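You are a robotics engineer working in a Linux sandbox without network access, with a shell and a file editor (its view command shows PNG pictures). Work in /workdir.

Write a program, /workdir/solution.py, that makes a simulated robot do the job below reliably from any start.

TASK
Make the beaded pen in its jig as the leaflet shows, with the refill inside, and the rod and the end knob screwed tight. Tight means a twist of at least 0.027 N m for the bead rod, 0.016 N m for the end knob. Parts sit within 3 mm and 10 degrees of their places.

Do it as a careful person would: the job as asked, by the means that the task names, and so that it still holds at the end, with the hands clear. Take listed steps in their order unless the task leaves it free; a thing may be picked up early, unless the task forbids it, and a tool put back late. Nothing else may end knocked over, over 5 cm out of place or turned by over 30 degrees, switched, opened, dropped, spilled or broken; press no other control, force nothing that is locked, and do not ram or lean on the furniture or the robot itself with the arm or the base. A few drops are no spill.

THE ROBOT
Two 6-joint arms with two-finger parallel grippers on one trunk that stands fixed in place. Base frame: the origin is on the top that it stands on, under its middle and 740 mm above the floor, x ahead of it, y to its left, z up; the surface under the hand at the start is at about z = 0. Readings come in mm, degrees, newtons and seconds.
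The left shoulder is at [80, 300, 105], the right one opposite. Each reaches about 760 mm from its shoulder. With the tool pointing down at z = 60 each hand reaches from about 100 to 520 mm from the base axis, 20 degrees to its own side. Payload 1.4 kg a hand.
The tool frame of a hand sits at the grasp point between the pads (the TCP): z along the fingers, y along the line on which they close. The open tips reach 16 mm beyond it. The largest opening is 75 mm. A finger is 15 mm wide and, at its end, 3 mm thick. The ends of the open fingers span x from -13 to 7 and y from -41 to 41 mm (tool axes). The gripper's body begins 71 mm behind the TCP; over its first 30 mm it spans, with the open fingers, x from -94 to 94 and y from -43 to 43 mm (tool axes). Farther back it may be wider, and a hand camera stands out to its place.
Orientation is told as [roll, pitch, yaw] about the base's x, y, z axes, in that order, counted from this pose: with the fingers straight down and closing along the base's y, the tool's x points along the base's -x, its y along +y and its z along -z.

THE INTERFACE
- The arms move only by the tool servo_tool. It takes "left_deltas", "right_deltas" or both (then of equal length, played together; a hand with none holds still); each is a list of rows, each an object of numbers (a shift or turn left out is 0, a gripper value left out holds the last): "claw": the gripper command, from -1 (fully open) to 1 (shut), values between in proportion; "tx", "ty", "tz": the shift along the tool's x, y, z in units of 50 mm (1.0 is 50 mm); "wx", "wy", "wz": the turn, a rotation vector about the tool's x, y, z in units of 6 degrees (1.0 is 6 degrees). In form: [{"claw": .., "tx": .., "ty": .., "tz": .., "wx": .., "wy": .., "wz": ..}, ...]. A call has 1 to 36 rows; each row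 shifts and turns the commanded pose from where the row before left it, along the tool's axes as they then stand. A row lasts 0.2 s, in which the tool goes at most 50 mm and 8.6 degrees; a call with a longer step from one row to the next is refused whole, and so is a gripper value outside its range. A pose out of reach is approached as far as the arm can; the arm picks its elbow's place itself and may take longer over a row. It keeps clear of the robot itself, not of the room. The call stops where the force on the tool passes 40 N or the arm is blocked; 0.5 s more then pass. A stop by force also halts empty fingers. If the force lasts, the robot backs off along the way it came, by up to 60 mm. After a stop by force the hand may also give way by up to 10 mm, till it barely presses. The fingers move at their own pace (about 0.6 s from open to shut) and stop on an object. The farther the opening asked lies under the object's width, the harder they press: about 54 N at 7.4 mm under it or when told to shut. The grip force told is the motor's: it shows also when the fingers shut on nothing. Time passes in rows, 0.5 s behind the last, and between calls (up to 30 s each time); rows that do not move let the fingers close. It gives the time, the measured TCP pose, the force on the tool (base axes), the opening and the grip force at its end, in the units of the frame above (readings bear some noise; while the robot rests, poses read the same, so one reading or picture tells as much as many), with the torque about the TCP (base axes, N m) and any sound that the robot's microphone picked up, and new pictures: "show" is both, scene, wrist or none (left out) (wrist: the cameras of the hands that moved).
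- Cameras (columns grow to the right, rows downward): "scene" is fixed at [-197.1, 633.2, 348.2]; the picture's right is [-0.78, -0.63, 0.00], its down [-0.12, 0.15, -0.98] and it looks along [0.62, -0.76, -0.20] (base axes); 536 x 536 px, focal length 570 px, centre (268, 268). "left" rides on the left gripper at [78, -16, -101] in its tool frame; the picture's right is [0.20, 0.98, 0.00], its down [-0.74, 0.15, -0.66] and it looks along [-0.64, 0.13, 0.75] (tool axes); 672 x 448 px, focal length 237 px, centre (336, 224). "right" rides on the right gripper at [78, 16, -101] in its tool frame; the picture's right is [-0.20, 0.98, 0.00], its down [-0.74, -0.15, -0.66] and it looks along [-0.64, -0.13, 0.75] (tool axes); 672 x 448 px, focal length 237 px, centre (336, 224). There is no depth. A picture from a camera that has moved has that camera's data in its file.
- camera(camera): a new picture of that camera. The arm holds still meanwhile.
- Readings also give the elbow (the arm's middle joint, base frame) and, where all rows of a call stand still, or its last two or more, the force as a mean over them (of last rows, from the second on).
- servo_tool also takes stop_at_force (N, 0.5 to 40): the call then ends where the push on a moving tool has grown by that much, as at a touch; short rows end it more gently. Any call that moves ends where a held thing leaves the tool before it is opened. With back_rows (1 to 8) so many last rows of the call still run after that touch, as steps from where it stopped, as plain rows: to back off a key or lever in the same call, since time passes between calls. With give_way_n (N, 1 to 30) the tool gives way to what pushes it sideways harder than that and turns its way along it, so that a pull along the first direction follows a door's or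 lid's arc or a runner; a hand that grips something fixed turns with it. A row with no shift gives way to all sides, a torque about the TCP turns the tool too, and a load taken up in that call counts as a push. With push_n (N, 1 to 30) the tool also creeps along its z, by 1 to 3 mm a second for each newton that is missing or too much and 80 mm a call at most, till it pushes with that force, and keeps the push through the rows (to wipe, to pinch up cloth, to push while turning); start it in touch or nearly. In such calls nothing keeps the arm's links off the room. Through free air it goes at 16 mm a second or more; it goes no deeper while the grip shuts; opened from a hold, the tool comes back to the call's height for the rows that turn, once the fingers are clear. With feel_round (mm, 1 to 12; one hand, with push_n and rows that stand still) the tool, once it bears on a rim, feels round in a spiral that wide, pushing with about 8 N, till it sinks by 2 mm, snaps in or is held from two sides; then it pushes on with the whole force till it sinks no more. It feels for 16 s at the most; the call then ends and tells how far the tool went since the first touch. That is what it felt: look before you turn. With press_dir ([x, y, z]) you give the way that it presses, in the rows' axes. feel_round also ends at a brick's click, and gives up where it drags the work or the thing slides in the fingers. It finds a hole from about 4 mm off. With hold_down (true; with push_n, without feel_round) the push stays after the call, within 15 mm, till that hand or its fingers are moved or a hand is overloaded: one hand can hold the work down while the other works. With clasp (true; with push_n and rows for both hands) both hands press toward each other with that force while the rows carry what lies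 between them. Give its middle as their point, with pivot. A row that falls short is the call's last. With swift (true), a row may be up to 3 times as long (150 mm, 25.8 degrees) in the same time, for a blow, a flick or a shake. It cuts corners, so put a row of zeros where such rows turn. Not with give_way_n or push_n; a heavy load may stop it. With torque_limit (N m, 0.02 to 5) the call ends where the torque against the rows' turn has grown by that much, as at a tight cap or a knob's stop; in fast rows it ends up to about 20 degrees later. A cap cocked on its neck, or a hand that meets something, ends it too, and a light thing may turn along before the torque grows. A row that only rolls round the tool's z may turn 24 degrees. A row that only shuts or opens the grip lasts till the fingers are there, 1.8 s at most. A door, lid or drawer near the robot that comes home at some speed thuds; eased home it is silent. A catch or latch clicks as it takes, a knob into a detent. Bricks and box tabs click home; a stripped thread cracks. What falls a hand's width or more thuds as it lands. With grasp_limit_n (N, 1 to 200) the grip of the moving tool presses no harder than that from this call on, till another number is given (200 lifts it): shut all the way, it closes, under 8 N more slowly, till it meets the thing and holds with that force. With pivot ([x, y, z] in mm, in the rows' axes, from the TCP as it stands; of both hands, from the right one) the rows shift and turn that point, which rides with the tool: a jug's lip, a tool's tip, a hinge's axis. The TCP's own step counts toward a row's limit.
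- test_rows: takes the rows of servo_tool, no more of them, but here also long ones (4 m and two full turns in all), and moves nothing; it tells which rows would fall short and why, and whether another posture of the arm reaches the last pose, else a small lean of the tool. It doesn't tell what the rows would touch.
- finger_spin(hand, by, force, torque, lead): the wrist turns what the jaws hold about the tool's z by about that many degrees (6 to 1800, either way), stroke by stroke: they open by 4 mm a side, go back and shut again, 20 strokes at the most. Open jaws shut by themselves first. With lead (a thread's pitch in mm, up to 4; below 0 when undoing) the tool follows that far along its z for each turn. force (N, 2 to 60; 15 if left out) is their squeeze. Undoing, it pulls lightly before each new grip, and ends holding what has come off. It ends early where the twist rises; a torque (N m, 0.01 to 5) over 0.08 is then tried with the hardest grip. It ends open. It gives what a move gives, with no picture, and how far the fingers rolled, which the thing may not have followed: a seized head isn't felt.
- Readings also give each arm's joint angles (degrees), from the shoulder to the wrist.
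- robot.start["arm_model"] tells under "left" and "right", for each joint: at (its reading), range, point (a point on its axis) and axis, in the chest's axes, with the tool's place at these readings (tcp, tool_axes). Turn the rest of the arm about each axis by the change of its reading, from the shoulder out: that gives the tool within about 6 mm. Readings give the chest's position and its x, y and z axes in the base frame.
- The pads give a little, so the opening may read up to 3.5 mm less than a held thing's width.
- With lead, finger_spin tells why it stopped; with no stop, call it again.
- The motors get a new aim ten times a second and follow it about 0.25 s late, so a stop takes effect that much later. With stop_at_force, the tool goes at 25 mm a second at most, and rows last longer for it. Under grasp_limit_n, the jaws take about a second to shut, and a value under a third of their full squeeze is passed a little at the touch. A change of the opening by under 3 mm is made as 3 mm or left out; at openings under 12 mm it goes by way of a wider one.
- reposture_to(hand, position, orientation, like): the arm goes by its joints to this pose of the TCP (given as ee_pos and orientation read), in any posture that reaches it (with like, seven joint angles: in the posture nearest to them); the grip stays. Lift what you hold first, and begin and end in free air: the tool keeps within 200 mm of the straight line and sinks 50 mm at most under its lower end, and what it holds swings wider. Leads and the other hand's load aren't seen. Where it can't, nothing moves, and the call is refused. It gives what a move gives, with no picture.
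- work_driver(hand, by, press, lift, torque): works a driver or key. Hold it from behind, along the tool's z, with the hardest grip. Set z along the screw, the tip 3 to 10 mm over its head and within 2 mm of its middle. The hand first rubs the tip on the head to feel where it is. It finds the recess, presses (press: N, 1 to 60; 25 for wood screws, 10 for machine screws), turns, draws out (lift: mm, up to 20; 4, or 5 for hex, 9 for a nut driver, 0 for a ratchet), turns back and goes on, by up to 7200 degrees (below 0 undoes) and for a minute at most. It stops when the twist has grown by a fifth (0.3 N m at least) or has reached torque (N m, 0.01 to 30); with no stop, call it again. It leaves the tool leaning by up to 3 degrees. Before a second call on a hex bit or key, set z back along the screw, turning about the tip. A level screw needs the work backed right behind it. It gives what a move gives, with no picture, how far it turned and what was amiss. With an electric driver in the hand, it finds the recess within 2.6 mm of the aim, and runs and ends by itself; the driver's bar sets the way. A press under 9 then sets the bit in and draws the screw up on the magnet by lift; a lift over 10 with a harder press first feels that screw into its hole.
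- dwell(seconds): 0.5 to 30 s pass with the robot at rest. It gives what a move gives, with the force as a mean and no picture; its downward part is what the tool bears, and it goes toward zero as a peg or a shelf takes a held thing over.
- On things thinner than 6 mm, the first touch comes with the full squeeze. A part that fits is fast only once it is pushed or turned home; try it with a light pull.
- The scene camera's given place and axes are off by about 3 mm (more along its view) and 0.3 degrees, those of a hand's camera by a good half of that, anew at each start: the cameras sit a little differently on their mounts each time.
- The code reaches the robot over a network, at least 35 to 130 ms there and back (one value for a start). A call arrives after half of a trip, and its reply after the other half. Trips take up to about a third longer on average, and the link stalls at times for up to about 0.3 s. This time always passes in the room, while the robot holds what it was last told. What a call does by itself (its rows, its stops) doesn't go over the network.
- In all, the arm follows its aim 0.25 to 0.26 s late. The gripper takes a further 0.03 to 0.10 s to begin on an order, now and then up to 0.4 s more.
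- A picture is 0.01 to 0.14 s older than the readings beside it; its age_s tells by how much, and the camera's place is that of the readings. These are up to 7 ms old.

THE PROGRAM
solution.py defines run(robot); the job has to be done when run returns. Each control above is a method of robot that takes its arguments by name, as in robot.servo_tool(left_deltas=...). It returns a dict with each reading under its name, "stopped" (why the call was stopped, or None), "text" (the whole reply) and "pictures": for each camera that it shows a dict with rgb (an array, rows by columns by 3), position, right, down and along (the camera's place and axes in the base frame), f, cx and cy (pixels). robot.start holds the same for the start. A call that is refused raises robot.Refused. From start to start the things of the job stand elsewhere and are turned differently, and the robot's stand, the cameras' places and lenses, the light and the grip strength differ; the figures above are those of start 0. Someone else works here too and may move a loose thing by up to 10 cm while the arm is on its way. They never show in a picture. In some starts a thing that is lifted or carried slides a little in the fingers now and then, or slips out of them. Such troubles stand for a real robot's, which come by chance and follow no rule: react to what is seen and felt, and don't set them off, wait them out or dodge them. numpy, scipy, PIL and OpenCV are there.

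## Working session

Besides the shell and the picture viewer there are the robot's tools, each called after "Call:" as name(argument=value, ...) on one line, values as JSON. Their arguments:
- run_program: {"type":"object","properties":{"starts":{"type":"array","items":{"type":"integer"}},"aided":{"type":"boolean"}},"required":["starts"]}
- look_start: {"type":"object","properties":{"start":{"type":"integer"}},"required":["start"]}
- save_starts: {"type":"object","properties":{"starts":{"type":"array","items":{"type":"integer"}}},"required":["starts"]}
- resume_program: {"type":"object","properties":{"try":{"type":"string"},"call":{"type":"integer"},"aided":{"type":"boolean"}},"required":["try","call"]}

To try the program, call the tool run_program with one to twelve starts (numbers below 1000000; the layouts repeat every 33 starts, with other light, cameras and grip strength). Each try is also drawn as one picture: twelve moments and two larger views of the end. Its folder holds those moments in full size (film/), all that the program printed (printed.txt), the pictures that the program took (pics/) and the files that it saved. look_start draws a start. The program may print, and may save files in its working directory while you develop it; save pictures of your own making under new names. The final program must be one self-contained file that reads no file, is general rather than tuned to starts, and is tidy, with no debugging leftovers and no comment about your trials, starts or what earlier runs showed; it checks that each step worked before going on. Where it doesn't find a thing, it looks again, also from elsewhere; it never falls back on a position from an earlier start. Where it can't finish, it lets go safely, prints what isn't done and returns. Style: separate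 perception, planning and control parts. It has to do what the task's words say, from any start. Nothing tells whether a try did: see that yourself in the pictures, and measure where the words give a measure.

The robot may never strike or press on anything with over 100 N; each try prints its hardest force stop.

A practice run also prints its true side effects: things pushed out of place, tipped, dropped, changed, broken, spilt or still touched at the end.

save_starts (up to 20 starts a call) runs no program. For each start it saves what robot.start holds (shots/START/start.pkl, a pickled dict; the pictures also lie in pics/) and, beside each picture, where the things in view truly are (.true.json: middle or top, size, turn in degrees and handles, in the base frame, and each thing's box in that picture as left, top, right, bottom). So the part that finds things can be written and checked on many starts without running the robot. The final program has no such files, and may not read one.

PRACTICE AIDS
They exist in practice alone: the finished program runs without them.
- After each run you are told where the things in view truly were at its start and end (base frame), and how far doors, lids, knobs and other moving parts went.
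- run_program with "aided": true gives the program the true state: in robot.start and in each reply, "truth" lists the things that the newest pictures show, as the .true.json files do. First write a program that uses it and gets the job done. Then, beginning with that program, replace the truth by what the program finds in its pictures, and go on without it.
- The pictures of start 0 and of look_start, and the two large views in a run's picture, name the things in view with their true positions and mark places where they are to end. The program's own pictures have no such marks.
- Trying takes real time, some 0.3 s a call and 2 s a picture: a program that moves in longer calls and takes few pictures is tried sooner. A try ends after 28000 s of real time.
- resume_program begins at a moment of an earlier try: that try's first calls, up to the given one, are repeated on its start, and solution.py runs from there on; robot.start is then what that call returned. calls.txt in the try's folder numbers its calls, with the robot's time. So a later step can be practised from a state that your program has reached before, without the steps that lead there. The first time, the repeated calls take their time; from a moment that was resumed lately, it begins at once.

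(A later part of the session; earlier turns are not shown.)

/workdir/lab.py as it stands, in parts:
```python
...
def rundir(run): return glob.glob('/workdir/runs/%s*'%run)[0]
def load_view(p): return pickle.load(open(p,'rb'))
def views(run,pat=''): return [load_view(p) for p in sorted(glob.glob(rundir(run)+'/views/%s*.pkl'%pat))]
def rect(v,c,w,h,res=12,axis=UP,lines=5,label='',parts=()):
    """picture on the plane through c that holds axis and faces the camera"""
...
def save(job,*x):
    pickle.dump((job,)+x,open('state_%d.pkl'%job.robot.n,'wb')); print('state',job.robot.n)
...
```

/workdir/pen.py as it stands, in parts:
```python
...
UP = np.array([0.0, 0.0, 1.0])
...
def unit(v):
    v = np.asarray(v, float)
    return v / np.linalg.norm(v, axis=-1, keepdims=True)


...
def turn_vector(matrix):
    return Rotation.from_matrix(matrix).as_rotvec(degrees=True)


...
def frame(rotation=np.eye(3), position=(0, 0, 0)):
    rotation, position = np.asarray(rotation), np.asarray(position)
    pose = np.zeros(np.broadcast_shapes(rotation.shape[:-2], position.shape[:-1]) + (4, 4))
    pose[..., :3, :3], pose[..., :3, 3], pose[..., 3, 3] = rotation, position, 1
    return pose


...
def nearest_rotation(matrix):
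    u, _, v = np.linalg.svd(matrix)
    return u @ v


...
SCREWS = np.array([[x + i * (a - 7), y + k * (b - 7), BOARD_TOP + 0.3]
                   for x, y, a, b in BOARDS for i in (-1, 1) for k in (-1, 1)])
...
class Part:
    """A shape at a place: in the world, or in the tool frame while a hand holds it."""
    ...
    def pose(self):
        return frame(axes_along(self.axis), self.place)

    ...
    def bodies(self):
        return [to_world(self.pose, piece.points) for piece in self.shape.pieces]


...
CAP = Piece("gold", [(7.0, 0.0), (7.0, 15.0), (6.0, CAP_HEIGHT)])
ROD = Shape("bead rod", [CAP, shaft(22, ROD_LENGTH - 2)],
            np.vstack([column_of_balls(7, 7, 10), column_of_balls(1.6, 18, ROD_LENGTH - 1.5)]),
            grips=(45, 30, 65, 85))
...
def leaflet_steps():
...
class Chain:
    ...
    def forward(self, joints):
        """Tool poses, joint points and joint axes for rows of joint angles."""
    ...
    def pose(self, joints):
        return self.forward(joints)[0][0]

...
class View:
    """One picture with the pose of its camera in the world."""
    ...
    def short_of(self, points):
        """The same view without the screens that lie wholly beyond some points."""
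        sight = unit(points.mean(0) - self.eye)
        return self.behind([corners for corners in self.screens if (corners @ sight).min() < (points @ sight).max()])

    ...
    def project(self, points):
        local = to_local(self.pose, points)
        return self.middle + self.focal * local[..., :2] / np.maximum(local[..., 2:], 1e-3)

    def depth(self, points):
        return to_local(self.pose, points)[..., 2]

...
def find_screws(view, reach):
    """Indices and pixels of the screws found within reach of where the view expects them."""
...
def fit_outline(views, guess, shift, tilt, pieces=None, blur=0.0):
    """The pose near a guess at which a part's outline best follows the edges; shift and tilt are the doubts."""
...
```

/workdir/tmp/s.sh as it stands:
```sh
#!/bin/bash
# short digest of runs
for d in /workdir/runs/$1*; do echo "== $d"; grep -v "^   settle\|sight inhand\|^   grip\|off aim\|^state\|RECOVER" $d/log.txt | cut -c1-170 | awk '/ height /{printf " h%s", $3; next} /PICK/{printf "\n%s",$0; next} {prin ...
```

Call:
run_program(starts=[249,232,245], aided=true)

```text
start 249: the program crashed; ended at 416 s after 201 calls; force stops 0; side effects: pen rod is still touched; picture: runs/041_start249/film.png
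truly, at the start (base frame, mm): ink refill middle [339.0, 155.0, 39.0], turned -90.0 degrees; teal bead middle [205.0, 56.0, 7.0], turned -84.0 degrees; pink bead middle [433.0, -96.0, 10.0], turned -146.0 degrees; spacer bead middle [319.0, -246.0, 11.0], turned -87.0 degrees; yellow bead middle [308.0, -75.0, 7.0], turned -172.0 degrees; spacer bead middle [305.0, -203.0, 11.0], turned -95.0 degrees; purple bead middle [270.0, 3.0, 7.0], turned 45.0 degrees; bead rod middle [340.0, 200.0, 58.0], turned -90.0 degrees; end knob middle [419.0, 58.0, 7.0], turned -63.0 degrees; white bead middle [385.0, -255.0, 24.0], turned -90.0 degrees; orange bead middle [340.0, -210.0, 24.0], turned -90.0 degrees; pen barrel middle [340.0, 0.0, 44.0], turned -90.0 degrees; leaflet middle [620.0, 25.0, 133.0], turned -103.0 degrees
truly, at the end (base frame, mm): teal bead middle [205.0, 56.0, 7.0], turned -84.0 degrees; spacer bead middle [313.0, -169.0, 11.0], turned -76.0 degrees; pink bead middle [433.0, -96.0, 10.0], turned -146.0 degrees; spacer bead middle [319.0, -246.0, 11.0], turned -87.0 degrees; yellow bead middle [308.0, -75.0, 7.0], turned -172.0 degrees; spacer bead middle [305.0, -203.0, 11.0], turned -95.0 degrees; purple bead middle [270.0, 3.0, 7.0], turned 45.0 degrees; bead rod middle [340.0, 0.0, 124.0], turned -126.0 degrees; end knob middle [419.0, 58.0, 7.0], turned -63.0 degrees; pen barrel middle [340.0, 0.0, 44.0], turned -98.0 degrees; orange bead middle [340.0, -210.0, 24.0], turned -90.0 degrees; white bead middle [385.0, -255.0, 24.0], turned -90.0 degrees; leaflet middle [620.0, 25.0, 133.0], turned -103.0 degrees
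call guard

start 232: the program ran to its end; ended at 1073 s after 600 calls; force stops 0; side effects: none; picture: runs/041_start232/film.png
truly, at the start (base frame, mm): ink refill middle [289.0, 105.0, 39.0], turned -90.0 degrees; teal bead middle [164.0, -331.0, 7.0], turned 73.0 degrees; spacer bead middle [286.0, -228.0, 11.0], turned -99.0 degrees; pink bead middle [429.0, -180.0, 10.0], turned 73.0 degrees; spacer bead middle [299.0, -296.0, 11.0], turned -109.0 degrees; yellow bead middle [163.0, -85.0, 7.0], turned -5.0 degrees; spacer bead middle [254.0, -256.0, 11.0], turned -76.0 degrees; purple bead middle [270.0, 23.0, 7.0], turned -97.0 degrees; bead rod middle [290.0, 150.0, 58.0], turned -90.0 degrees; end knob middle [434.0, -23.0, 7.0], turned 162.0 degrees; white bead middle [335.0, -305.0, 24.0], turned -90.0 degrees; orange bead middle [290.0, -260.0, 24.0], turned -90.0 degrees; leaflet middle [584.0, -154.0, 133.0], turned -93.0 degrees; pen barrel middle [290.0, -50.0, 44.0], turned -90.0 degrees
truly, at the end (base frame, mm): teal bead middle [290.0, -50.0, 97.0], turned 49.0 degrees; spacer bead middle [290.0, -50.0, 131.0], turned -142.0 degrees; pink bead middle [290.0, -50.0, 119.0], turned 92.0 degrees; spacer bead middle [290.0, -50.0, 107.0], turned -122.0 degrees; yellow bead middle [290.0, -50.0, 141.0], turned -47.0 degrees; spacer bead middle [290.0, -50.0, 151.0], turned -49.0 degrees; purple bead middle [290.0, -50.0, 160.0], turned -112.0 degrees; bead rod middle [290.0, -50.0, 124.0], turned -119.0 degrees; end knob middle [290.0, -50.0, 175.0], turned 163.0 degrees; orange bead middle [290.0, -260.0, 24.0], turned -90.0 degrees; white bead middle [335.0, -305.0, 24.0], turned -90.0 degrees; pen barrel middle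 [290.0, -50.0, 44.0], turned -96.0 degrees; leaflet middle [584.0, -154.0, 133.0], turned -93.0 degrees
The pen is complete.

start 245: the program ran to its end; ended at 1104 s after 600 calls; force stops 0; side effects: none; picture: runs/041_start245/film.png
truly, at the start (base frame, mm): ink refill middle [339.0, 155.0, 39.0], turned -90.0 degrees; teal bead middle [396.0, -290.0, 7.0], turned 140.0 degrees; spacer bead middle [295.0, -165.0, 20.0], turned -90.0 degrees; pink bead middle [285.0, 26.0, 10.0], turned -9.0 degrees; spacer bead middle [311.0, -247.0, 11.0], turned -108.0 degrees; yellow bead middle [277.0, 131.0, 7.0], turned -126.0 degrees; spacer bead middle [375.0, -212.0, 14.0], turned -88.0 degrees; purple bead middle [251.0, -272.0, 7.0], turned -137.0 degrees; bead rod middle [340.0, 200.0, 58.0], turned -90.0 degrees; end knob middle [448.0, 190.0, 7.0], turned -50.0 degrees; white bead middle [385.0, -255.0, 24.0], turned -90.0 degrees; orange bead middle [340.0, -210.0, 24.0], turned -90.0 degrees; pen barrel middle [340.0, 0.0, 44.0], turned -90.0 degrees; leaflet middle [620.0, 28.0, 133.0], turned -105.0 degrees
truly, at the end (base frame, mm): teal bead middle [340.0, 0.0, 97.0], turned -99.0 degrees; spacer bead middle [340.0, 0.0, 131.0], turned -76.0 degrees; pink bead middle [339.0, 0.0, 119.0], turned -62.0 degrees; spacer bead middle [340.0, 0.0, 107.0], turned -163.0 degrees; yellow bead middle [340.0, 0.0, 141.0], turned -148.0 degrees; spacer bead middle [340.0, 0.0, 151.0], turned 179.0 degrees; purple bead middle [340.0, 0.0, 160.0], turned -73.0 degrees; bead rod middle [340.0, 0.0, 124.0], turned -124.0 degrees; end knob middle [340.0, 0.0, 175.0], turned -94.0 degrees; orange bead middle [340.0, -210.0, 24.0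], turned -90.0 degrees; white bead middle [385.0, -255.0, 24.0], turned -90.0 degrees; pen barrel middle [340.0, 0.0, 44.0], turned -96.0 degrees
The pen is complete.
```

```bash
cd /workdir && cp tmp/pen_v2.py solution.py && bash tmp/s.sh 041_start249 | tail -40; ls runs/041_start249/views | tr '\n' ' '
```

```text
== /workdir/runs/041_start249

screws left [7, 3, 7, 5, 8, 3, 3] mounts 6 [0.12 0.12 0.07]
screws right [7, 2, 7, 6, 8, 2, 4] mounts 6 [0.06 0.08 0.04]
survey [] extra []
[32] PICK refill [  0. 155.   8.] left 8.9 lean 25 open 15 h-0.29
[62] PICK bead r [  0. 200.   8.] left 9.3 lean 25 open 15 h2.44
[88] SCREW hNone
Trying again, as the bead rod does not show on the pen. hNone h2.75
[95] SCREW h3.13 h0.04 h-0.67
034_l.pkl 038_l.pkl 044_l.pkl 048_l.pkl 049_r.pkl 053_l.pkl 054_r.pkl 056_l.pkl 057_r.pkl 061_l.pkl 062_r.pkl 065_l.pkl 069_l.pkl 071_l.pkl 075_l.pkl 076_r.pkl 079_l.pkl 080_r.pkl 082_l.pkl 083_r.pkl 087_l.pkl 088_r.pkl 091_l.pkl 092_l.pkl 093_r.pkl 095_l.pkl 097_l.pkl 099_l.pkl 101_l.pkl 148_l.pkl 150_l.pkl 152_l.pkl 179_l.pkl 181_l.pkl 183_l.pkl 
```

```bash
cd /workdir && bash tmp/s.sh 041_start232 | cut -c1-150; bash tmp/s.sh 041_start245 | cut -c1-150
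```

```text
== /workdir/runs/041_start232

screws left [8, 3, 6, 7, 4, 0, 4] mounts 7 [0.07 0.09 0.05]
screws right [9, 5, 5, 9, 4, 2, 6] mounts 4 [0.03 0.15 0.11]
survey [] extra []
[32] PICK refill [  0. 155.   8.] left 9.0 lean 25 open 15 h-0.4
[71] PICK bead r [  0. 200.   8.] left 9.5 lean 25 open 15 h2.37
[108] SCREW h2.48 h-0.09 h-0.25
   TRUE bead rod [  0   0 124] y-118 t0 | end knob [144  27   7] y162 t0 | pen barrel [ 0  0 44] y-96 t0
[197] PICK teal b [-125.7 -281.1    7.2] right 8.4 lean 25 open 28 h-0.52
[228] PICK spacer [   8.9 -245.8   11.3] right 8.1 lean 25 open 24 h0.16
[261] PICK pink b [ 139.2 -130.1   10.3] right 8.6 lean 25 open 33 h-0.11
[291] PICK spacer [  -3.7 -177.8   11.2] right 7.5 lean 40 open 24 h-0.04
[331] PICK yellow [-126.8  -34.9    7.6] right 9.8 lean 25 open 28 h-0.38
[365] PICK spacer [ -35.8 -206.4   11.2] right 5.4 lean 18 open 24 h-0.07
[397] PICK purple [-19.9  72.8   7.5] left 8.7 lean 30 open 28 h-0.32
[436] PICK end kn [144.5  26.8   6.4] right 7.7 lean 25 open 24 h3.18
[465] SCREW h4.02 h1.36 h1.35
   TRUE bead rod [  0   0 124] y-119 t0 | end knob [  0   0 175] y163 t0 | pen barrel [ 0  0 44] y-96 t0
UPRIGHT True [  0.49   0.34 175.  ] [array([ 99.82, 128.  , 232.86]), array([-118.76, -116.53,  233.7 ])]
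The pen is complete.
real 1630 s
== /workdir/runs/041_start245

screws left [7, 2, 7, 3, 8, 3, 4] mounts 6 [0.09 0.13 0.13]
screws right [6, 3, 5, 7, 7, 3, 4] mounts 6 [0.33 0.33 1.16]
survey ['OFF end knob [108. 190.   7.] t0 as spacer [109.1 189.7   4.2]'] extra []
[32] PICK refill [  0. 155.   8.] left 8.9 lean 25 open 15 h-0.1
[65] PICK bead r [  0. 200.   8.] left 9.3 lean 25 open 15 h2.42
[90] SCREW h1.84 h-0.59 h-0.58
   TRUE bead rod [  0   0 124] y-118 t0 | end knob [108 190   7] y-50 t0 | pen barrel [ 0  0 44] y-96 t0
[175] PICK teal b [  55.7 -290.     8.3] right 6.3 lean 25 open 28 h-0.37
[210] PICK spacer [ -29.  -247.7   11.7] right 9.8 lean 25 open 24
[222] EXAMINE
   [228] note ['spacer [  -1.9 -232.7   10.7]']
Trying again, as the fingers did not shut on the spacer bead.
[228] PICK spacer [109.1 189.7   4.2] left 8.3 lean 25 open 24
Trying again, as the spacer bead looks different from close by.
[231] PICK spacer [  -1.9 -232.7   10.7] right 8.3 lean 35 open 24 h0.44
[262] PICK pink b [-54.9  25.9  10.6] left 8.0 lean 35 open 33 h0.1
[291] PICK spacer [ -44.9 -165.2   19.9] right 7.2 lean 25 open 24 h0.07
[327] PICK yellow [-63.  131.    7.8] left 9.6 lean 25 open 28 h-0.3
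[359] EXAMINE
   [366] note ['other  [   0.1 -209.9   24.5]', 'spacer [  35.7 -212.2   14. ] t46/-176']
[366] PICK spacer [  35.7 -212.2   14. ] t46/-176 right 4.6 lean 6 open 20
Trying again, as a place is out of the right arm's reach.
Trying again, as a place is out of the right arm's reach.
Trying again, as a place is out of the right arm's reach.
Trying again, as a place is out of the right arm's reach. h0.04
[400] PICK purple [ -89.  -272.     7.6] right 9.3 lean 25 open 24 h-0.23
[431] PICK end kn [108.6 189.9   6.5] left 8.3 lean 25 open 24 h3.17
[465] SCREW h3.34 h0.29 h0.66
   TRUE bead rod [  0   0 124] y-124 t0 | end knob [  0   0 175] y-94 t0 | pen barrel [ 0  0 44] y-96 t0
UPRIGHT True [ -0.53  -0.57 175.  ] [array([ 76.63, 142.42, 232.96]), array([-157.71,  -38.99,  232.9 ])]
The pen is complete.
real 1685 s
```

```bash
cd /workdir && cat > tmp/r1.py <<'E'
import sys; sys.path.insert(0,'/workdir')
from lab import *
from PIL import Image
def ray(self,pixels):
    flat=(np.asarray(pixels,float)-self.middle)/self.focal
    return unit(np.concatenate([flat,np.ones_like(flat[...,:1])],-1)@self.pose[:3,:3].T)
View.ray=ray
step=leaflet_steps()[1]; ims=[]
for n in (91,95,97,148,179):
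    v=views('041_start249','%03d_l'%n)[0]
    guess=Part(ROD,step.loose_height*UP)
    f=fit_outline([v.short_of(np.vstack(guess.bodies()))],guess,[1.5]*3,0,[CAP],blur=.25)
    print(n,'screws',v.screws,'jump',v.jump,'eye',v.eye,'px',v.project(np.array([0,0,85.])),'fit',f.part.place,'%.2f'%f.support,f.points)
    ims.append(rect(v,[0,0,80],20,28,res=8,parts=[Part(ROD,f.part.place)],label=str(n)))
Image.fromarray(np.hstack(ims)).save('tmp/a.png')
E
python3 tmp/r1.py; grep -n -B3 -A12 "out of the right" runs/041_start245/log.txt | cut -c1-190 | head -70
```

```text
91 screws 0 jump [-0.05 -0.05  0.2  -0.05  0.02 -0.  ] eye [139.83  80.87 142.01] px [ 79.88 134.88] fit [ 0.38 -0.39 75.81] 0.03 129
95 screws 2 jump [-2.59  1.09 -1.43 -0.12  0.35 -0.19] eye [143.62  82.2  135.61] px [ 71.53 144.55] fit [ 0.44 -0.01 76.75] 0.51 130
97 screws 0 jump [ 0.04  0.01  0.02 -0.   -0.01  0.  ] eye [146.05  81.02 143.38] px [ 59.6 132.7] fit [-0.98  0.72 77.13] 0.52 135
148 screws 3 jump [-1.15 -0.4  -0.3  -0.03 -0.03  0.02] eye [140.34  80.01 138.41] px [ 68.71 139.99] fit [-0.52 -0.68 74.04] 0.65 133
179 screws 3 jump [ 0.68 -1.19  1.01 -0.15 -0.18 -0.01] eye [109.57 116.53 143.88] px [ 95.18 132.87] fit [-1.14 -0.54 73.33] 0.63 124
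86-   settle x5 [-0.14 -0.02 -0.1 ]
87-   [390] sight inhand [-0.01  0.18 -0.1 ] 1.0deg foot [ -0.98  -1.08 178.09] off [-0.72 -0.35] pen tilt 0.3 
88-   [393] sight inhand [-0.12 -0.04  0.17] 0.5deg foot [  0.78  -0.1  170.98] off [0.58 0.72] pen tilt 0.3 
89:Trying again, as a place is out of the right arm's reach.
90-[395] RECOVER
91:Trying again, as a place is out of the right arm's reach.
92-[396] RECOVER
93:Trying again, as a place is out of the right arm's reach.
94-[397] RECOVER
95:Trying again, as a place is out of the right arm's reach.
96-[398] RECOVER
97-   [400] height 0.04
98-[400] PICK purple [ -89.  -272.     7.6] right 9.3 lean 25 open 24
99-   settle x2 [0.43 0.12 0.41]
100-   grip 14.1 8N [ 0.75  0.46 10.95]
101-   [416] sight inhand [-0.46 -0.46  0.67] 0.0deg foot [  2.02  -0.53 186.62] off [ 2.39 -0.71] pen tilt 0.1 
102-   settle x4 [ 0.16 -0.29 -0.64]
103-   [423] sight inhand [-0.07  0.    0.24] 0.0deg foot [ -1.45   0.05 177.88] off [-1.09 -0.06] pen tilt 0.1 
104-   [426] sight inhand [ 0.14 -0.01 -0.22] 0.0deg foot [ -1.1    0.31 169.24] off [-0.81  0.17] pen tilt 0.1 
105-   [431] height -0.23
106-[431] PICK end kn [108.6 189.9   6.5] left 8.3 lean 25 open 24
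107-   settle x3 [-0.45 -0.4  -0.84]
```

View /workdir/tmp/a.png

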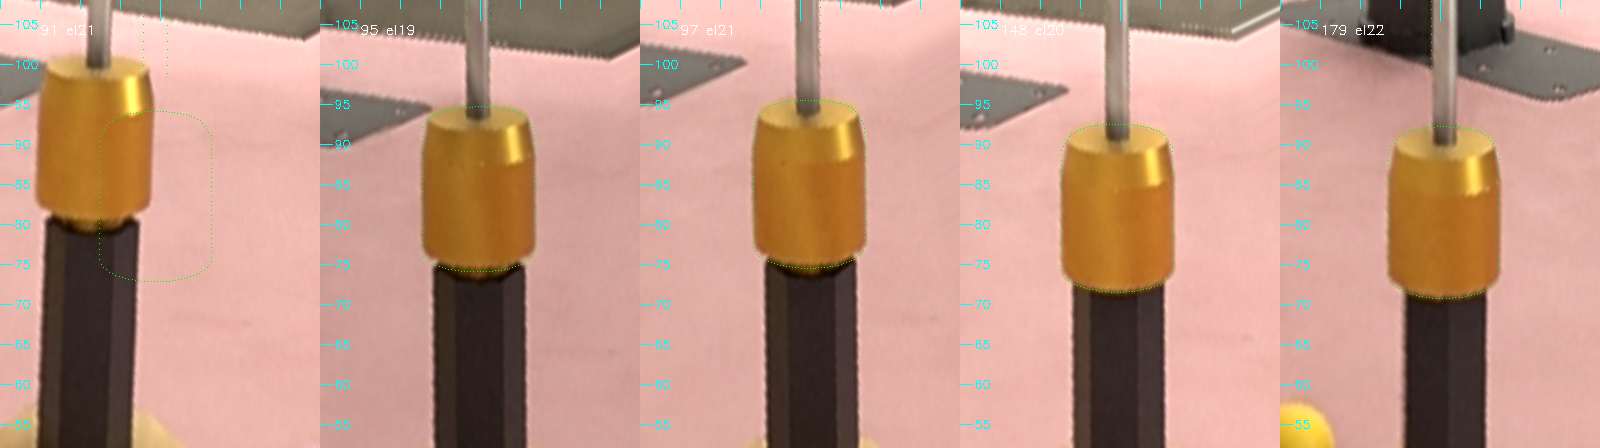

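```bash
cd /workdir && cat > tmp/r2.py <<'E'
import sys; sys.path.insert(0,'/workdir')
from lab import *
from PIL import Image
ims=[]
for v in views('041_start249'):
    if v.n>=75: print(v.n,v.side,'screws',v.screws,'joints',v.joints,'jump',v.jump,'eye',v.eye)
for n in (91,92,95,97):
    v=views('041_start249','%03d_l'%n)[0]
    im=v.rgb.astype(np.uint8).copy()
    for p,ok in zip(v.project(SCREWS),v.depth(SCREWS)>20):
        if ok: cv2.circle(im,tuple(int(round(x)) for x in p),4,(0,255,0),1)
    print(n,[ (r,find_screws(v,r)[0]) for r in (4,9,15,25)])
    ims.append(im)
Image.fromarray(np.vstack([np.hstack(ims[:2]),np.hstack(ims[2:])])).save('tmp/a.png')
E
python3 tmp/r2.py; sed -n '/\[88\]/,/\[95\] SCREW/p' runs/041_start249/log.txt | cut -c1-220
```

```text
75 left screws 5 joints [46.77 14.59 81.77 56.27 87.62  3.19] jump [ 0.4   0.48  0.31 -0.04  0.01  0.15] eye [-93.73  76.29 212.25]
76 right screws 5 joints [ 38.89 -10.9  113.09  64.19 107.7   50.71] jump [ 0.09 -0.06  0.03  0.01 -0.03 -0.02] eye [-180.81 -109.6   191.36]
79 left screws 5 joints [46.89 14.57 83.89 54.03 87.72  3.01] jump [-0.26 -0.15 -0.1   0.02  0.02 -0.05] eye [-92.95  75.39 202.85]
80 right screws 5 joints [ 38.89 -10.9  113.09  64.19 107.7   50.71] jump [-0.03  0.01 -0.04 -0.01 -0.01  0.  ] eye [-180.85 -109.58  191.3 ]
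82 left screws 5 joints [47.   16.08 84.01 54.01 87.99  3.02] jump [-0.08 -0.12  0.04  0.02 -0.02 -0.02] eye [-91.45  73.43 195.42]
83 right screws 5 joints [ 38.88 -10.9  113.09  64.19 107.71  50.7 ] jump [-0.03  0.03 -0.04 -0.01 -0.01  0.01] eye [-180.92 -109.59  191.22]
87 left screws 5 joints [46.94 11.13 81.79 60.06 87.99  3.  ] jump [ 0.45  0.3   0.06  0.02 -0.06  0.05] eye [-107.26   89.59  230.97]
88 right screws 5 joints [ 38.89 -10.9  113.11  64.2  107.7   50.71] jump [-0.03  0.04 -0.02 -0.   -0.    0.01] eye [-181.   -109.6   191.13]
91 left screws 0 joints [ 34.37  56.47  26.27  81.58  55.   -66.52] jump [-0.05 -0.05  0.2  -0.05  0.02 -0.  ] eye [139.83  80.87 142.01]
92 left screws 0 joints [ 34.37  56.47  26.27  81.58  55.   -66.52] jump [0. 0. 0. 0. 0. 0.] eye [139.83  80.87 142.01]
93 right screws 6 joints [ -9.59 -21.79 108.48  83.42  88.7   -9.32] jump [-0.36 -0.02 -0.11 -0.08  0.08 -0.03] eye [-221.13 -315.88  263.45]
95 left screws 2 joints [ 33.85  57.65  24.9   81.26  54.41 -66.83] jump [-2.59  1.09 -1.43 -0.12  0.35 -0.19] eye [143.62  82.2  135.61]
97 left screws 0 joints [ 33.93  57.24  23.82  80.71  54.91 -66.4 ] jump [ 0.04  0.01  0.02 -0.   -0.01  0.  ] eye [146.05  81.02 143.38]
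99 left screws 9 joints [ 53.43  24.    61.21  83.8  109.08  67.19] jump [-1.14 -1.47  0.96 -0.25 -0.05 -0.3 ] eye [-135.7   -44.75  241.  ]
101 left screws 8 joints [ 50.93  22.58  74.18  70.58 109.59  64.99] jump [ 0.9   1.25 -0.21  0.02  0.    0.19] eye [-115.05  -40.61  193.2 ]
148 left screws 3 joints [ 34.33  57.42  25.12  81.02  55.19 -66.08] jump [-1.15 -0.4  -0.3  -0.03 -0.03  0.02] eye [140.34  80.01 138.41]
150 left screws 7 joints [ 53.41  23.53  62.84  81.32 110.    67.19] jump [-0.67 -0.88  0.37 -0.09 -0.02 -0.19] eye [-131.91  -46.54  235.49]
152 left screws 8 joints [ 51.1   22.51  75.23  69.01 110.    64.99] jump [ 1.28  1.17 -0.38  0.04 -0.01  0.23] eye [-113.67  -42.18  188.14]
179 left screws 3 joints [ 31.45  40.67  55.43  62.25  58.5  -52.39] jump [ 0.68 -1.19  1.01 -0.15 -0.18 -0.01] eye [109.57 116.53 143.88]
181 left screws 8 joints [ 53.68  22.73  64.12  80.4  110.12  67.22] jump [-0.72  0.57 -0.68  0.22  0.15 -0.05] eye [-133.42  -45.72  234.45]
183 left screws 7 joints [ 51.09  22.4   75.31  68.42 110.1   64.91] jump [ 0.38  0.62 -0.12  0.07 -0.    0.08] eye [-112.85  -42.96  188.13]
91 [(4, array([], dtype=int64)), (9, array([], dtype=int64)), (15, array([], dtype=int64)), (25, array([6, 9]))]
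92 [(4, array([], dtype=int64)), (9, array([], dtype=int64)), (15, array([], dtype=int64)), (25, array([6, 9]))]
95 [(4, array([ 6, 11])), (9, array([ 6, 11])), (15, array([ 6, 11])), (25, array([ 6, 11]))]
97 [(4, array([ 6, 11])), (9, array([ 6,  9, 11])), (15, array([ 6,  9, 11])), (25, array([ 6,  9, 11]))]
   [88] height 2.44
[88] SCREW
   [91] height None
Trying again, as the bead rod does not show on the pen.
[91] RECOVER
   [93] height None
   [94] left off aim [-0.01  1.17 -1.68 -1.14 -0.1  -0.14] rows 4 F [0.6, -0.4, -0.3]
   [95] height 2.75
[95] SCREW
```

View /workdir/tmp/a.png

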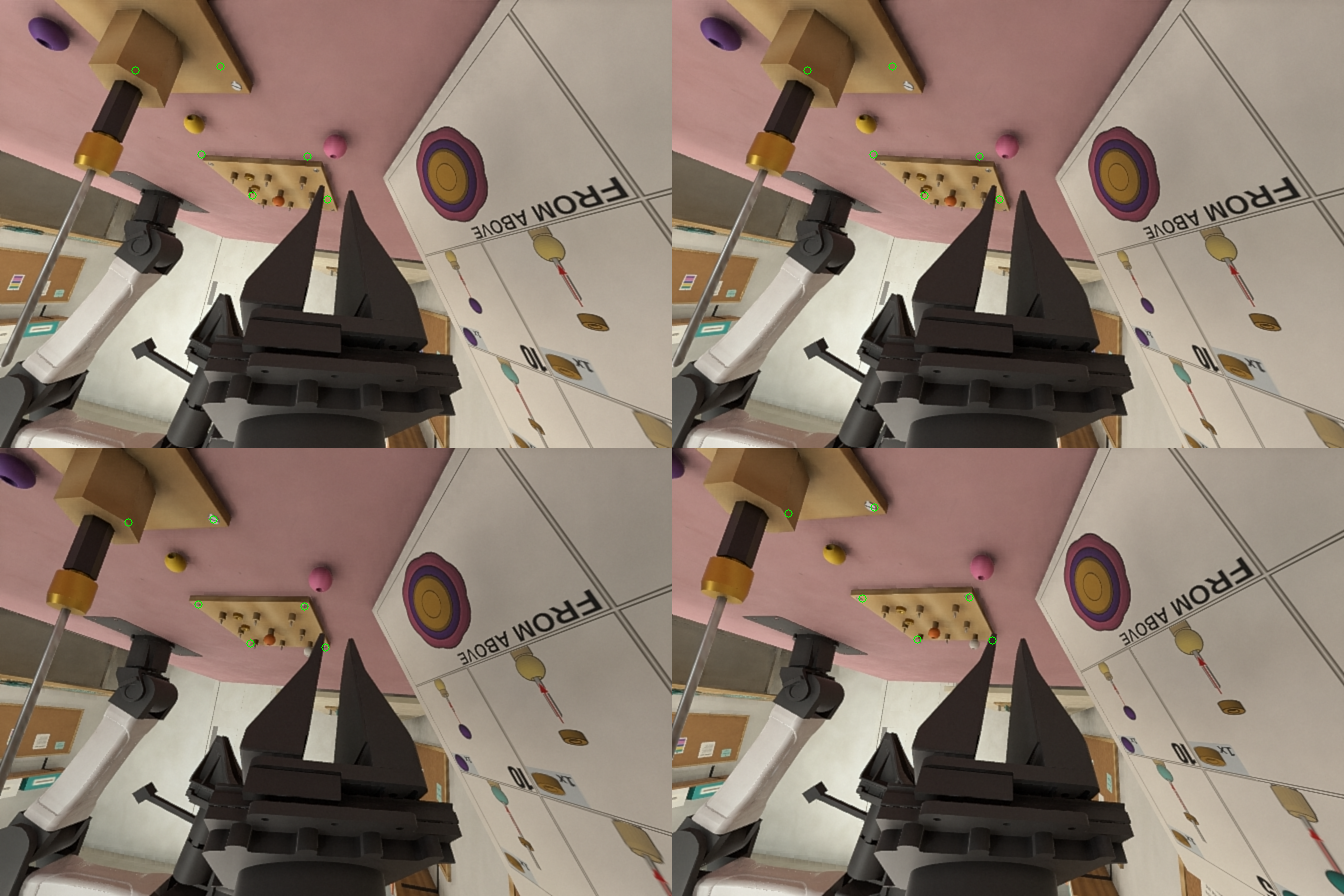

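```bash
cd /workdir && ls runs/041_start249/pics | grep left.json | tr '\n' ' '; echo; cat > tmp/r3.py <<'E'
import sys; sys.path.insert(0,'/workdir')
from lab import *
import json
from PIL import Image
d=rundir('041_start249')
job=pickle.load(open(sorted(glob.glob(d+'/state_*.pkl'))[0],'rb'))[0]
ch=job.arms[0].chain
pics={f:np.array(Image.open(f).convert('RGB')) for f in sorted(glob.glob(d+'/pics/*_left.png'))}
for v in views('041_start249'):
    if v.side!='left': continue
    f=min(pics,key=lambda f:np.abs(pics[f][::8,::8].astype(int)-v.rgb[::8,::8]).mean())
    j=json.load(open(f[:-4]+'.json'))
    P=frame(nearest_rotation(np.column_stack([j['right'],j['down'],j['along']])),j['position'])
    T=ch.forward(v.joints[None])[0][0]; M=np.linalg.inv(T)@P
    print(v.n,f[-12:],'age',j.get('age_s'),'mount as told',M[:3,3],turn_vector(M[:3,:3]),'J3 %.0f'%v.joints[2])
print(j)
E
python3 tmp/r3.py; sed -n 86,99p runs/041_start249/calls.txt
```

```text
000_left.json 005_left.json 007_left.json 010_left.json 012_left.json 014_left.json 017_left.json 019_left.json 041_left.json 045_left.json 053_left.json 058_left.json 063_left.json 067_left.json 073_left.json 078_left.json 082_left.json 085_left.json 090_left.json 094_left.json 097_left.json 103_left.json 108_left.json 109_left.json 112_left.json 114_left.json 117_left.json 119_left.json 177_left.json 179_left.json 182_left.json 213_left.json 216_left.json 218_left.json 
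34 041_left.png age 0.022 mount as told [  78.39  -15.54 -101.52] [-34.41 -28.01  74.58] J3 116
38 045_left.png age 0.026 mount as told [  78.71  -15.78 -101.49] [-34.3  -27.96  74.62] J3 122
44 053_left.png age 0.036 mount as told [  78.73  -15.77 -101.63] [-34.3  -27.91  74.63] J3 122
48 058_left.png age 0.019 mount as told [  78.66  -16.04 -101.47] [-34.29 -27.97  74.61] J3 80
53 063_left.png age 0.042 mount as told [  78.55  -16.31 -101.45] [-34.3  -27.93  74.6 ] J3 80
56 067_left.png age 0.026 mount as told [  78.5   -16.25 -101.56] [-34.32 -27.93  74.6 ] J3 80
61 073_left.png age 0.025 mount as told [  78.47  -16.29 -101.48] [-34.24 -27.94  74.62] J3 87
65 078_left.png age 0.043 mount as told [  78.64  -16.09 -101.63] [-34.27 -27.93  74.76] J3 121
69 082_left.png age 0.017 mount as told [  78.63  -15.6  -101.44] [-34.29 -27.91  74.66] J3 127
71 085_left.png age 0.038 mount as told [  78.42  -15.64 -101.53] [-34.32 -28.    74.68] J3 127
75 090_left.png age 0.024 mount as told [  78.6   -16.15 -101.47] [-34.32 -27.93  74.61] J3 82
79 094_left.png age 0.026 mount as told [  78.93  -16.32 -101.61] [-34.32 -27.91  74.65] J3 84
82 097_left.png age 0.023 mount as told [  78.63  -16.11 -101.34] [-34.29 -27.97  74.58] J3 84
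87 103_left.png age 0.018 mount as told [  78.46  -16.1  -101.59] [-34.31 -27.96  74.63] J3 82
91 108_left.png age 0.016 mount as told [  79.07  -17.39 -100.92] [-34.22 -27.98  74.41] J3 26
92 109_left.png age 0.017 mount as told [ 81.15 -18.56 -99.29] [-33.8  -27.95  73.95] J3 26
95 112_left.png age 0.02 mount as told [  77.91  -17.09 -101.6 ] [-34.41 -28.03  74.65] J3 25
97 114_left.png age 0.031 mount as told [  77.21  -16.58 -102.19] [-34.64 -27.98  74.81] J3 24
99 117_left.png age 0.015 mount as told [  78.25  -15.14 -101.48] [-34.28 -27.9   74.68] J3 61
101 119_left.png age 0.041 mount as told [  78.27  -15.11 -101.44] [-34.28 -27.9   74.68] J3 74
148 177_left.png age 0.024 mount as told [  77.31  -16.59 -101.93] [-34.55 -27.96  74.77] J3 25
150 179_left.png age 0.022 mount as told [  78.    -15.21 -101.41] [-34.31 -27.88  74.71] J3 63
152 182_left.png age 0.027 mount as told [  78.13  -15.08 -101.47] [-34.29 -27.89  74.63] J3 75
179 213_left.png age 0.013 mount as told [  77.95  -16.98 -101.45] [-34.38 -27.96  74.62] J3 55
181 216_left.png age 0.041 mount as told [  77.09  -15.35 -100.55] [-34.4  -27.77  74.56] J3 64
183 218_left.png age 0.024 mount as told [  78.18  -15.02 -100.97] [-34.33 -27.87  74.68] J3 75
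{'position': [228.4, -47.9, 196.1], 'right': [-0.4369, 0.8859, -0.1557], 'down': [0.337, 0.3218, 0.8848], 'along': [0.8339, 0.3341, -0.4391], 'f': 236.6, 'cx': 336.0, 'cy': 224.0, 'age_s': 0.024}
86 113.0 s servo_tool
87 113.0 s camera
88 113.1 s camera
89 115.7 s servo_tool
90 120.0 s servo_tool
91 120.0 s camera
92 120.1 s camera
93 120.2 s camera
94 121.9 s servo_tool
95 121.9 s camera
96 124.0 s servo_tool
97 124.1 s camera
98 130.8 s servo_tool
99 130.8 s camera
```

```bash
cd /workdir && cat > tmp/r4.py <<'E'
import sys; sys.path.insert(0,'/workdir')
from lab import *
import re
rows=[]
for d in sorted(glob.glob('/workdir/runs/03[678]_*')+glob.glob('/workdir/runs/041_*')):
    if not os.path.exists(d+'/log.txt'): continue
    for f in sorted(glob.glob(d+'/views/*.pkl')):
        try: v=load_view(f)
        except Exception as e: continue
        rows.append((int(d.split('/')[-1][:3]),int(d.split('start')[-1]),v.n,v.side=='left',v.screws,v.opening,*v.joints,*v.jump,*v.eye,v.load is not None))
np.save('tmp/allviews.npy',np.array(rows,float)); print(len(rows))
E
timeout 550 python3 tmp/r4.py; python3 - <<'E'
import numpy as np
np.set_printoptions(precision=2,suppress=True,linewidth=200)
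R=np.load('/workdir/tmp/allviews.npy')
j3=R[:,8]; jump=np.linalg.norm(R[:,12:15],axis=1); sc=R[:,4]
for lo,hi in((0,30),(30,40),(40,50),(50,60),(60,80),(80,110),(110,200)):
    m=(j3>=lo)&(j3<hi)
    if m.any(): print(lo,hi,m.sum(),'no screws %.2f'%(sc[m]==0).mean(),'<3: %.2f'%(sc[m]<3).mean(),'jump',np.percentile(jump[m&(sc>0)],[50,90,99,100]) if (m&(sc>0)).any() else '')
print('no-screw views'); 
for r in R[sc==0][:60]: print(r[:6],r[6:12],r[18:21])
E
```

```text
4048
0 30 17 no screws 0.29 <3: 0.47 jump [0.47 1.61 2.98 3.15]
30 40 94 no screws 0.00 <3: 0.38 jump [0.21 1.24 2.81 2.84]
40 50 268 no screws 0.00 <3: 0.17 jump [0.3  1.05 1.63 2.11]
50 60 511 no screws 0.01 <3: 0.27 jump [0.26 0.94 1.7  2.36]
60 80 1093 no screws 0.00 <3: 0.10 jump [0.38 1.03 1.89 2.95]
80 110 1154 no screws 0.02 <3: 0.18 jump [0.36 0.93 1.76 2.15]
110 200 911 no screws 0.02 <3: 0.27 jump [0.4  1.01 1.84 3.04]
no-screw views
[ 36.   34.  312.    0.    0.   24.5] [ -0.89  -3.53 135.2   46.11  51.   -74.9 ] [ -47.61 -302.79   50.12]
[ 36.   34.  317.    0.    0.   11.2] [ -0.62  -3.39 135.21  46.2   51.49 -75.49] [ -46.76 -302.96   50.05]
[ 36.   34.  443.    0.    0.   24.1] [34.75 37.09 81.12 43.21 89.72 -0.8 ] [ 39.03 -28.83  76.21]
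[ 36.   34.  450.    1.    0.   14.3] [37.81 55.39 29.27 77.97 96.5  27.51] [ 65.43  40.46 163.02]
[ 36.   34.  458.    1.    0.   14.3] [37.94 56.09 29.01 77.72 96.6  27.79] [ 66.32  38.13 158.56]
[ 36.   38.  373.    0.    0.   15.4] [ 30.27 -19.37 110.06  44.76  95.61   5.48] [-127.47 -233.04  226.58]
[ 36.   38.  378.    0.    0.   15.4] [ 29.49 -19.92 110.09  45.22  95.01   4.9 ] [-128.41 -237.15  228.06]
[ 36.   40.  189.    0.    0.   14.3] [ 39.42  29.81  57.52  48.52  77.39 -14.38] [  27.94 -197.76  219.44]
[ 36.   40.  193.    0.    0.   14.3] [ 39.42  29.81  57.51  48.5   77.39 -14.37] [  27.96 -197.67  219.5 ]
[ 36.   40.  196.    0.    0.   14.3] [ 39.42  29.81  57.51  48.5   77.39 -14.37] [  27.96 -197.67  219.5 ]
[ 36.   40.  201.    0.    0.   14.3] [ 39.42  29.85  57.45  48.52  77.37 -14.4 ] [  28.07 -197.56  219.5 ]
[ 36.   41.  195.    0.    0.   14.2] [29.78 36.52 81.62 36.82 89.51 -0.39] [  30.73 -154.97   79.43]
[ 36.   43.  292.    0.    0.   21.1] [ 23.34  18.08 109.4   29.6   97.59   9.94] [ -36.34 -156.68   77.89]
[ 36.   43.  295.    0.    0.   15.1] [ 23.41  18.27 109.4   29.21  97.59  10.02] [ -35.33 -156.26   76.73]
[ 36.   43.  403.    0.    0.   24.2] [ 48.1    1.02 137.18  -2.6   90.51  -4.39] [-132.01 -113.58   41.1 ]
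[ 36.  46. 412.   1.   0.  15.] [ 18.19  -9.07  99.48  56.98  80.12 -12.01] [-50.6  183.85 242.58]
[ 36.   50.  320.    0.    0.   24.4] [ 29.33  38.02  80.83  72.92  45.47 -97.89] [  85.93 -150.21   43.62]
[ 36.   50.  328.    0.    0.   14.2] [ 29.61  37.85  80.98  70.52  45.29 -87.  ] [  70.79 -153.39   47.74]
[ 36.   50.  362.    0.    0.   10.8] [ 24.66   4.27 122.79  31.03  95.31  19.98] [ -96.36 -167.97   93.87]
[ 37.   34.  319.    0.    0.   24.5] [ -1.12  -3.49 135.26  46.36  51.08 -75.  ] [ -48.92 -303.43   50.11]
[ 37.   34.  327.    0.    0.   11.2] [ -1.08  -2.5  134.61  45.72  50.88 -74.98] [ -43.99 -302.38   48.87]
[ 37.   34.  462.    0.    0.   23.5] [34.73 37.03 81.08 43.27 89.3  -0.81] [ 38.72 -28.76  76.91]
[ 37.   34.  466.    0.    0.   11.6] [34.74 37.28 80.99 43.21 89.39 -0.61] [ 38.84 -28.12  75.63]
[ 37.   38.  417.    0.    0.   13.5] [ 26.55  -4.47 100.1   39.77  82.7   -7.49] [ -55.23 -225.18  220.17]
[ 37.   38.  422.    0.    0.   13.5] [ 26.53  -4.46 100.1   39.76  82.6   -7.59] [ -55.24 -225.11  220.1 ]
[ 37.   38.  430.    0.    0.   13.5] [ 26.54  -4.46 100.09  39.76  82.6   -7.59] [ -55.21 -225.1   220.15]
[ 37.   38.  435.    0.    0.   13.5] [ 26.55  -4.46 100.08  39.76  82.6   -7.58] [ -55.19 -225.06  220.21]
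[ 37.   38.  438.    0.    0.   13.5] [ 26.56  -4.46 100.08  39.75  82.6   -7.58] [ -55.18 -225.    220.2 ]
[ 37.   38.  444.    0.    0.   13.5] [26.68 -3.49 98.63 40.92 82.78 -7.5 ] [ -53.64 -223.77  222.45]
[ 37.   38.  447.    0.    0.   13.5] [26.68 -3.5  98.63 40.93 82.81 -7.5 ] [ -53.67 -223.79  222.52]
[ 37.   38.  450.    0.    0.   13.5] [26.68 -3.5  98.63 40.93 82.81 -7.5 ] [ -53.67 -223.79  222.52]
[ 37.   38.  455.    0.    0.   13.5] [26.68 -3.51 98.61 40.9  82.81 -7.49] [ -53.58 -223.73  222.63]
[ 37.   38.  663.    1.    0.   14.3] [-20.33  34.41  71.92  72.21  86.7   32.01] [ 60.42 276.89 172.86]
[ 37.   40.  240.    0.    0.   14.3] [ 39.28  29.09  59.5   47.01  77.22 -14.28] [  27.35 -198.38  215.53]
[ 37.   40.  243.    0.    0.   14.3] [ 39.27  29.08  59.5   47.01  77.22 -14.28] [  27.31 -198.41  215.54]
[ 37.   40.  248.    0.    0.   14.3] [ 39.28  29.1   59.5   47.01  77.22 -14.28] [  27.35 -198.38  215.46]
[ 38.   61.  340.    0.    0.   10.5] [ 31.49  -2.69 130.06  34.85 101.11  31.02] [ -96.74 -146.49   92.8 ]
[ 38.   61.  394.    1.    0.   20.7] [ 66.2   -6.37 145.09  -4.01 104.19  16.71] [-165.04   89.5    32.29]
[ 38.   61.  399.    1.    0.   11.6] [ 66.14  -6.61 144.81  -2.97 104.08  17.4 ] [-166.41   89.89   34.02]
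[ 38.  62. 333.   0.   0.  27.] [ 58.79   5.23 128.95  22.17 121.71  49.81] [-191.9    13.16   45.62]
[ 38.  62. 336.   0.   0.  15.] [ 58.81   5.47 129.02  22.93 121.88  53.9 ] [-193.     18.93   44.84]
[ 38.  64. 399.   1.   0.  14.] [ 39.73 -21.64 126.57  11.69  87.47   3.  ] [-107.25   76.26  175.07]
[ 38.  64. 405.   1.   0.  14.] [ 39.51 -21.91 129.56   8.17  86.99   1.08] [-104.06   79.28  163.03]
[ 38.  64. 410.   1.   0.  14.] [ 39.26 -21.93 129.44   8.23  86.67   2.62] [-105.91   76.93  164.25]
[ 38.  64. 414.   1.   0.  14.] [ 39.54 -21.91 129.43   8.33  87.19   2.32] [-105.45   77.61  163.94]
[ 38.  64. 417.   1.   0.  14.] [ 39.54 -20.64 129.42   8.42  87.18   2.49] [-104.78   76.7   158.89]
[ 38.   64.  422.    1.    0.   23.1] [ 38.75 -32.84 135.01  13.81  86.73   1.8 ] [-138.56  107.32  164.12]
[ 41.  232.  298.    0.    0.   23.6] [ -1.07  -3.58 135.31  46.57  51.28 -76.11] [ -46.67 -304.98   51.63]
[ 41. 232. 301.   0.   0.  11.] [ -1.06  -3.37 135.22  46.4   51.27 -75.48] [ -47.08 -304.54   51.32]
[ 41.  232.  443.    0.    0.   23.9] [34.93 37.01 81.4  42.99 89.31 -1.3 ] [ 38.68 -30.06  77.48]
[ 41.  232.  447.    0.    0.   11.5] [35.02 37.18 81.5  42.7  89.8  -4.08] [ 41.62 -34.11  75.54]
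[ 41.  245.  411.    0.    0.   14.1] [ 15.07 -29.99 150.8   36.31 105.02  37.11] [-195.08 -213.16   77.41]
[ 41.  249.   91.    1.    0.   14.3] [ 34.37  56.47  26.27  81.58  55.   -66.52] [139.83  80.87 142.01]
[ 41.  249.   92.    1.    0.   14.3] [ 34.37  56.47  26.27  81.58  55.   -66.52] [139.83  80.87 142.01]
[ 41.  249.   97.    1.    0.   14.3] [ 33.93  57.24  23.82  80.71  54.91 -66.4 ] [146.05  81.02 143.38]
```

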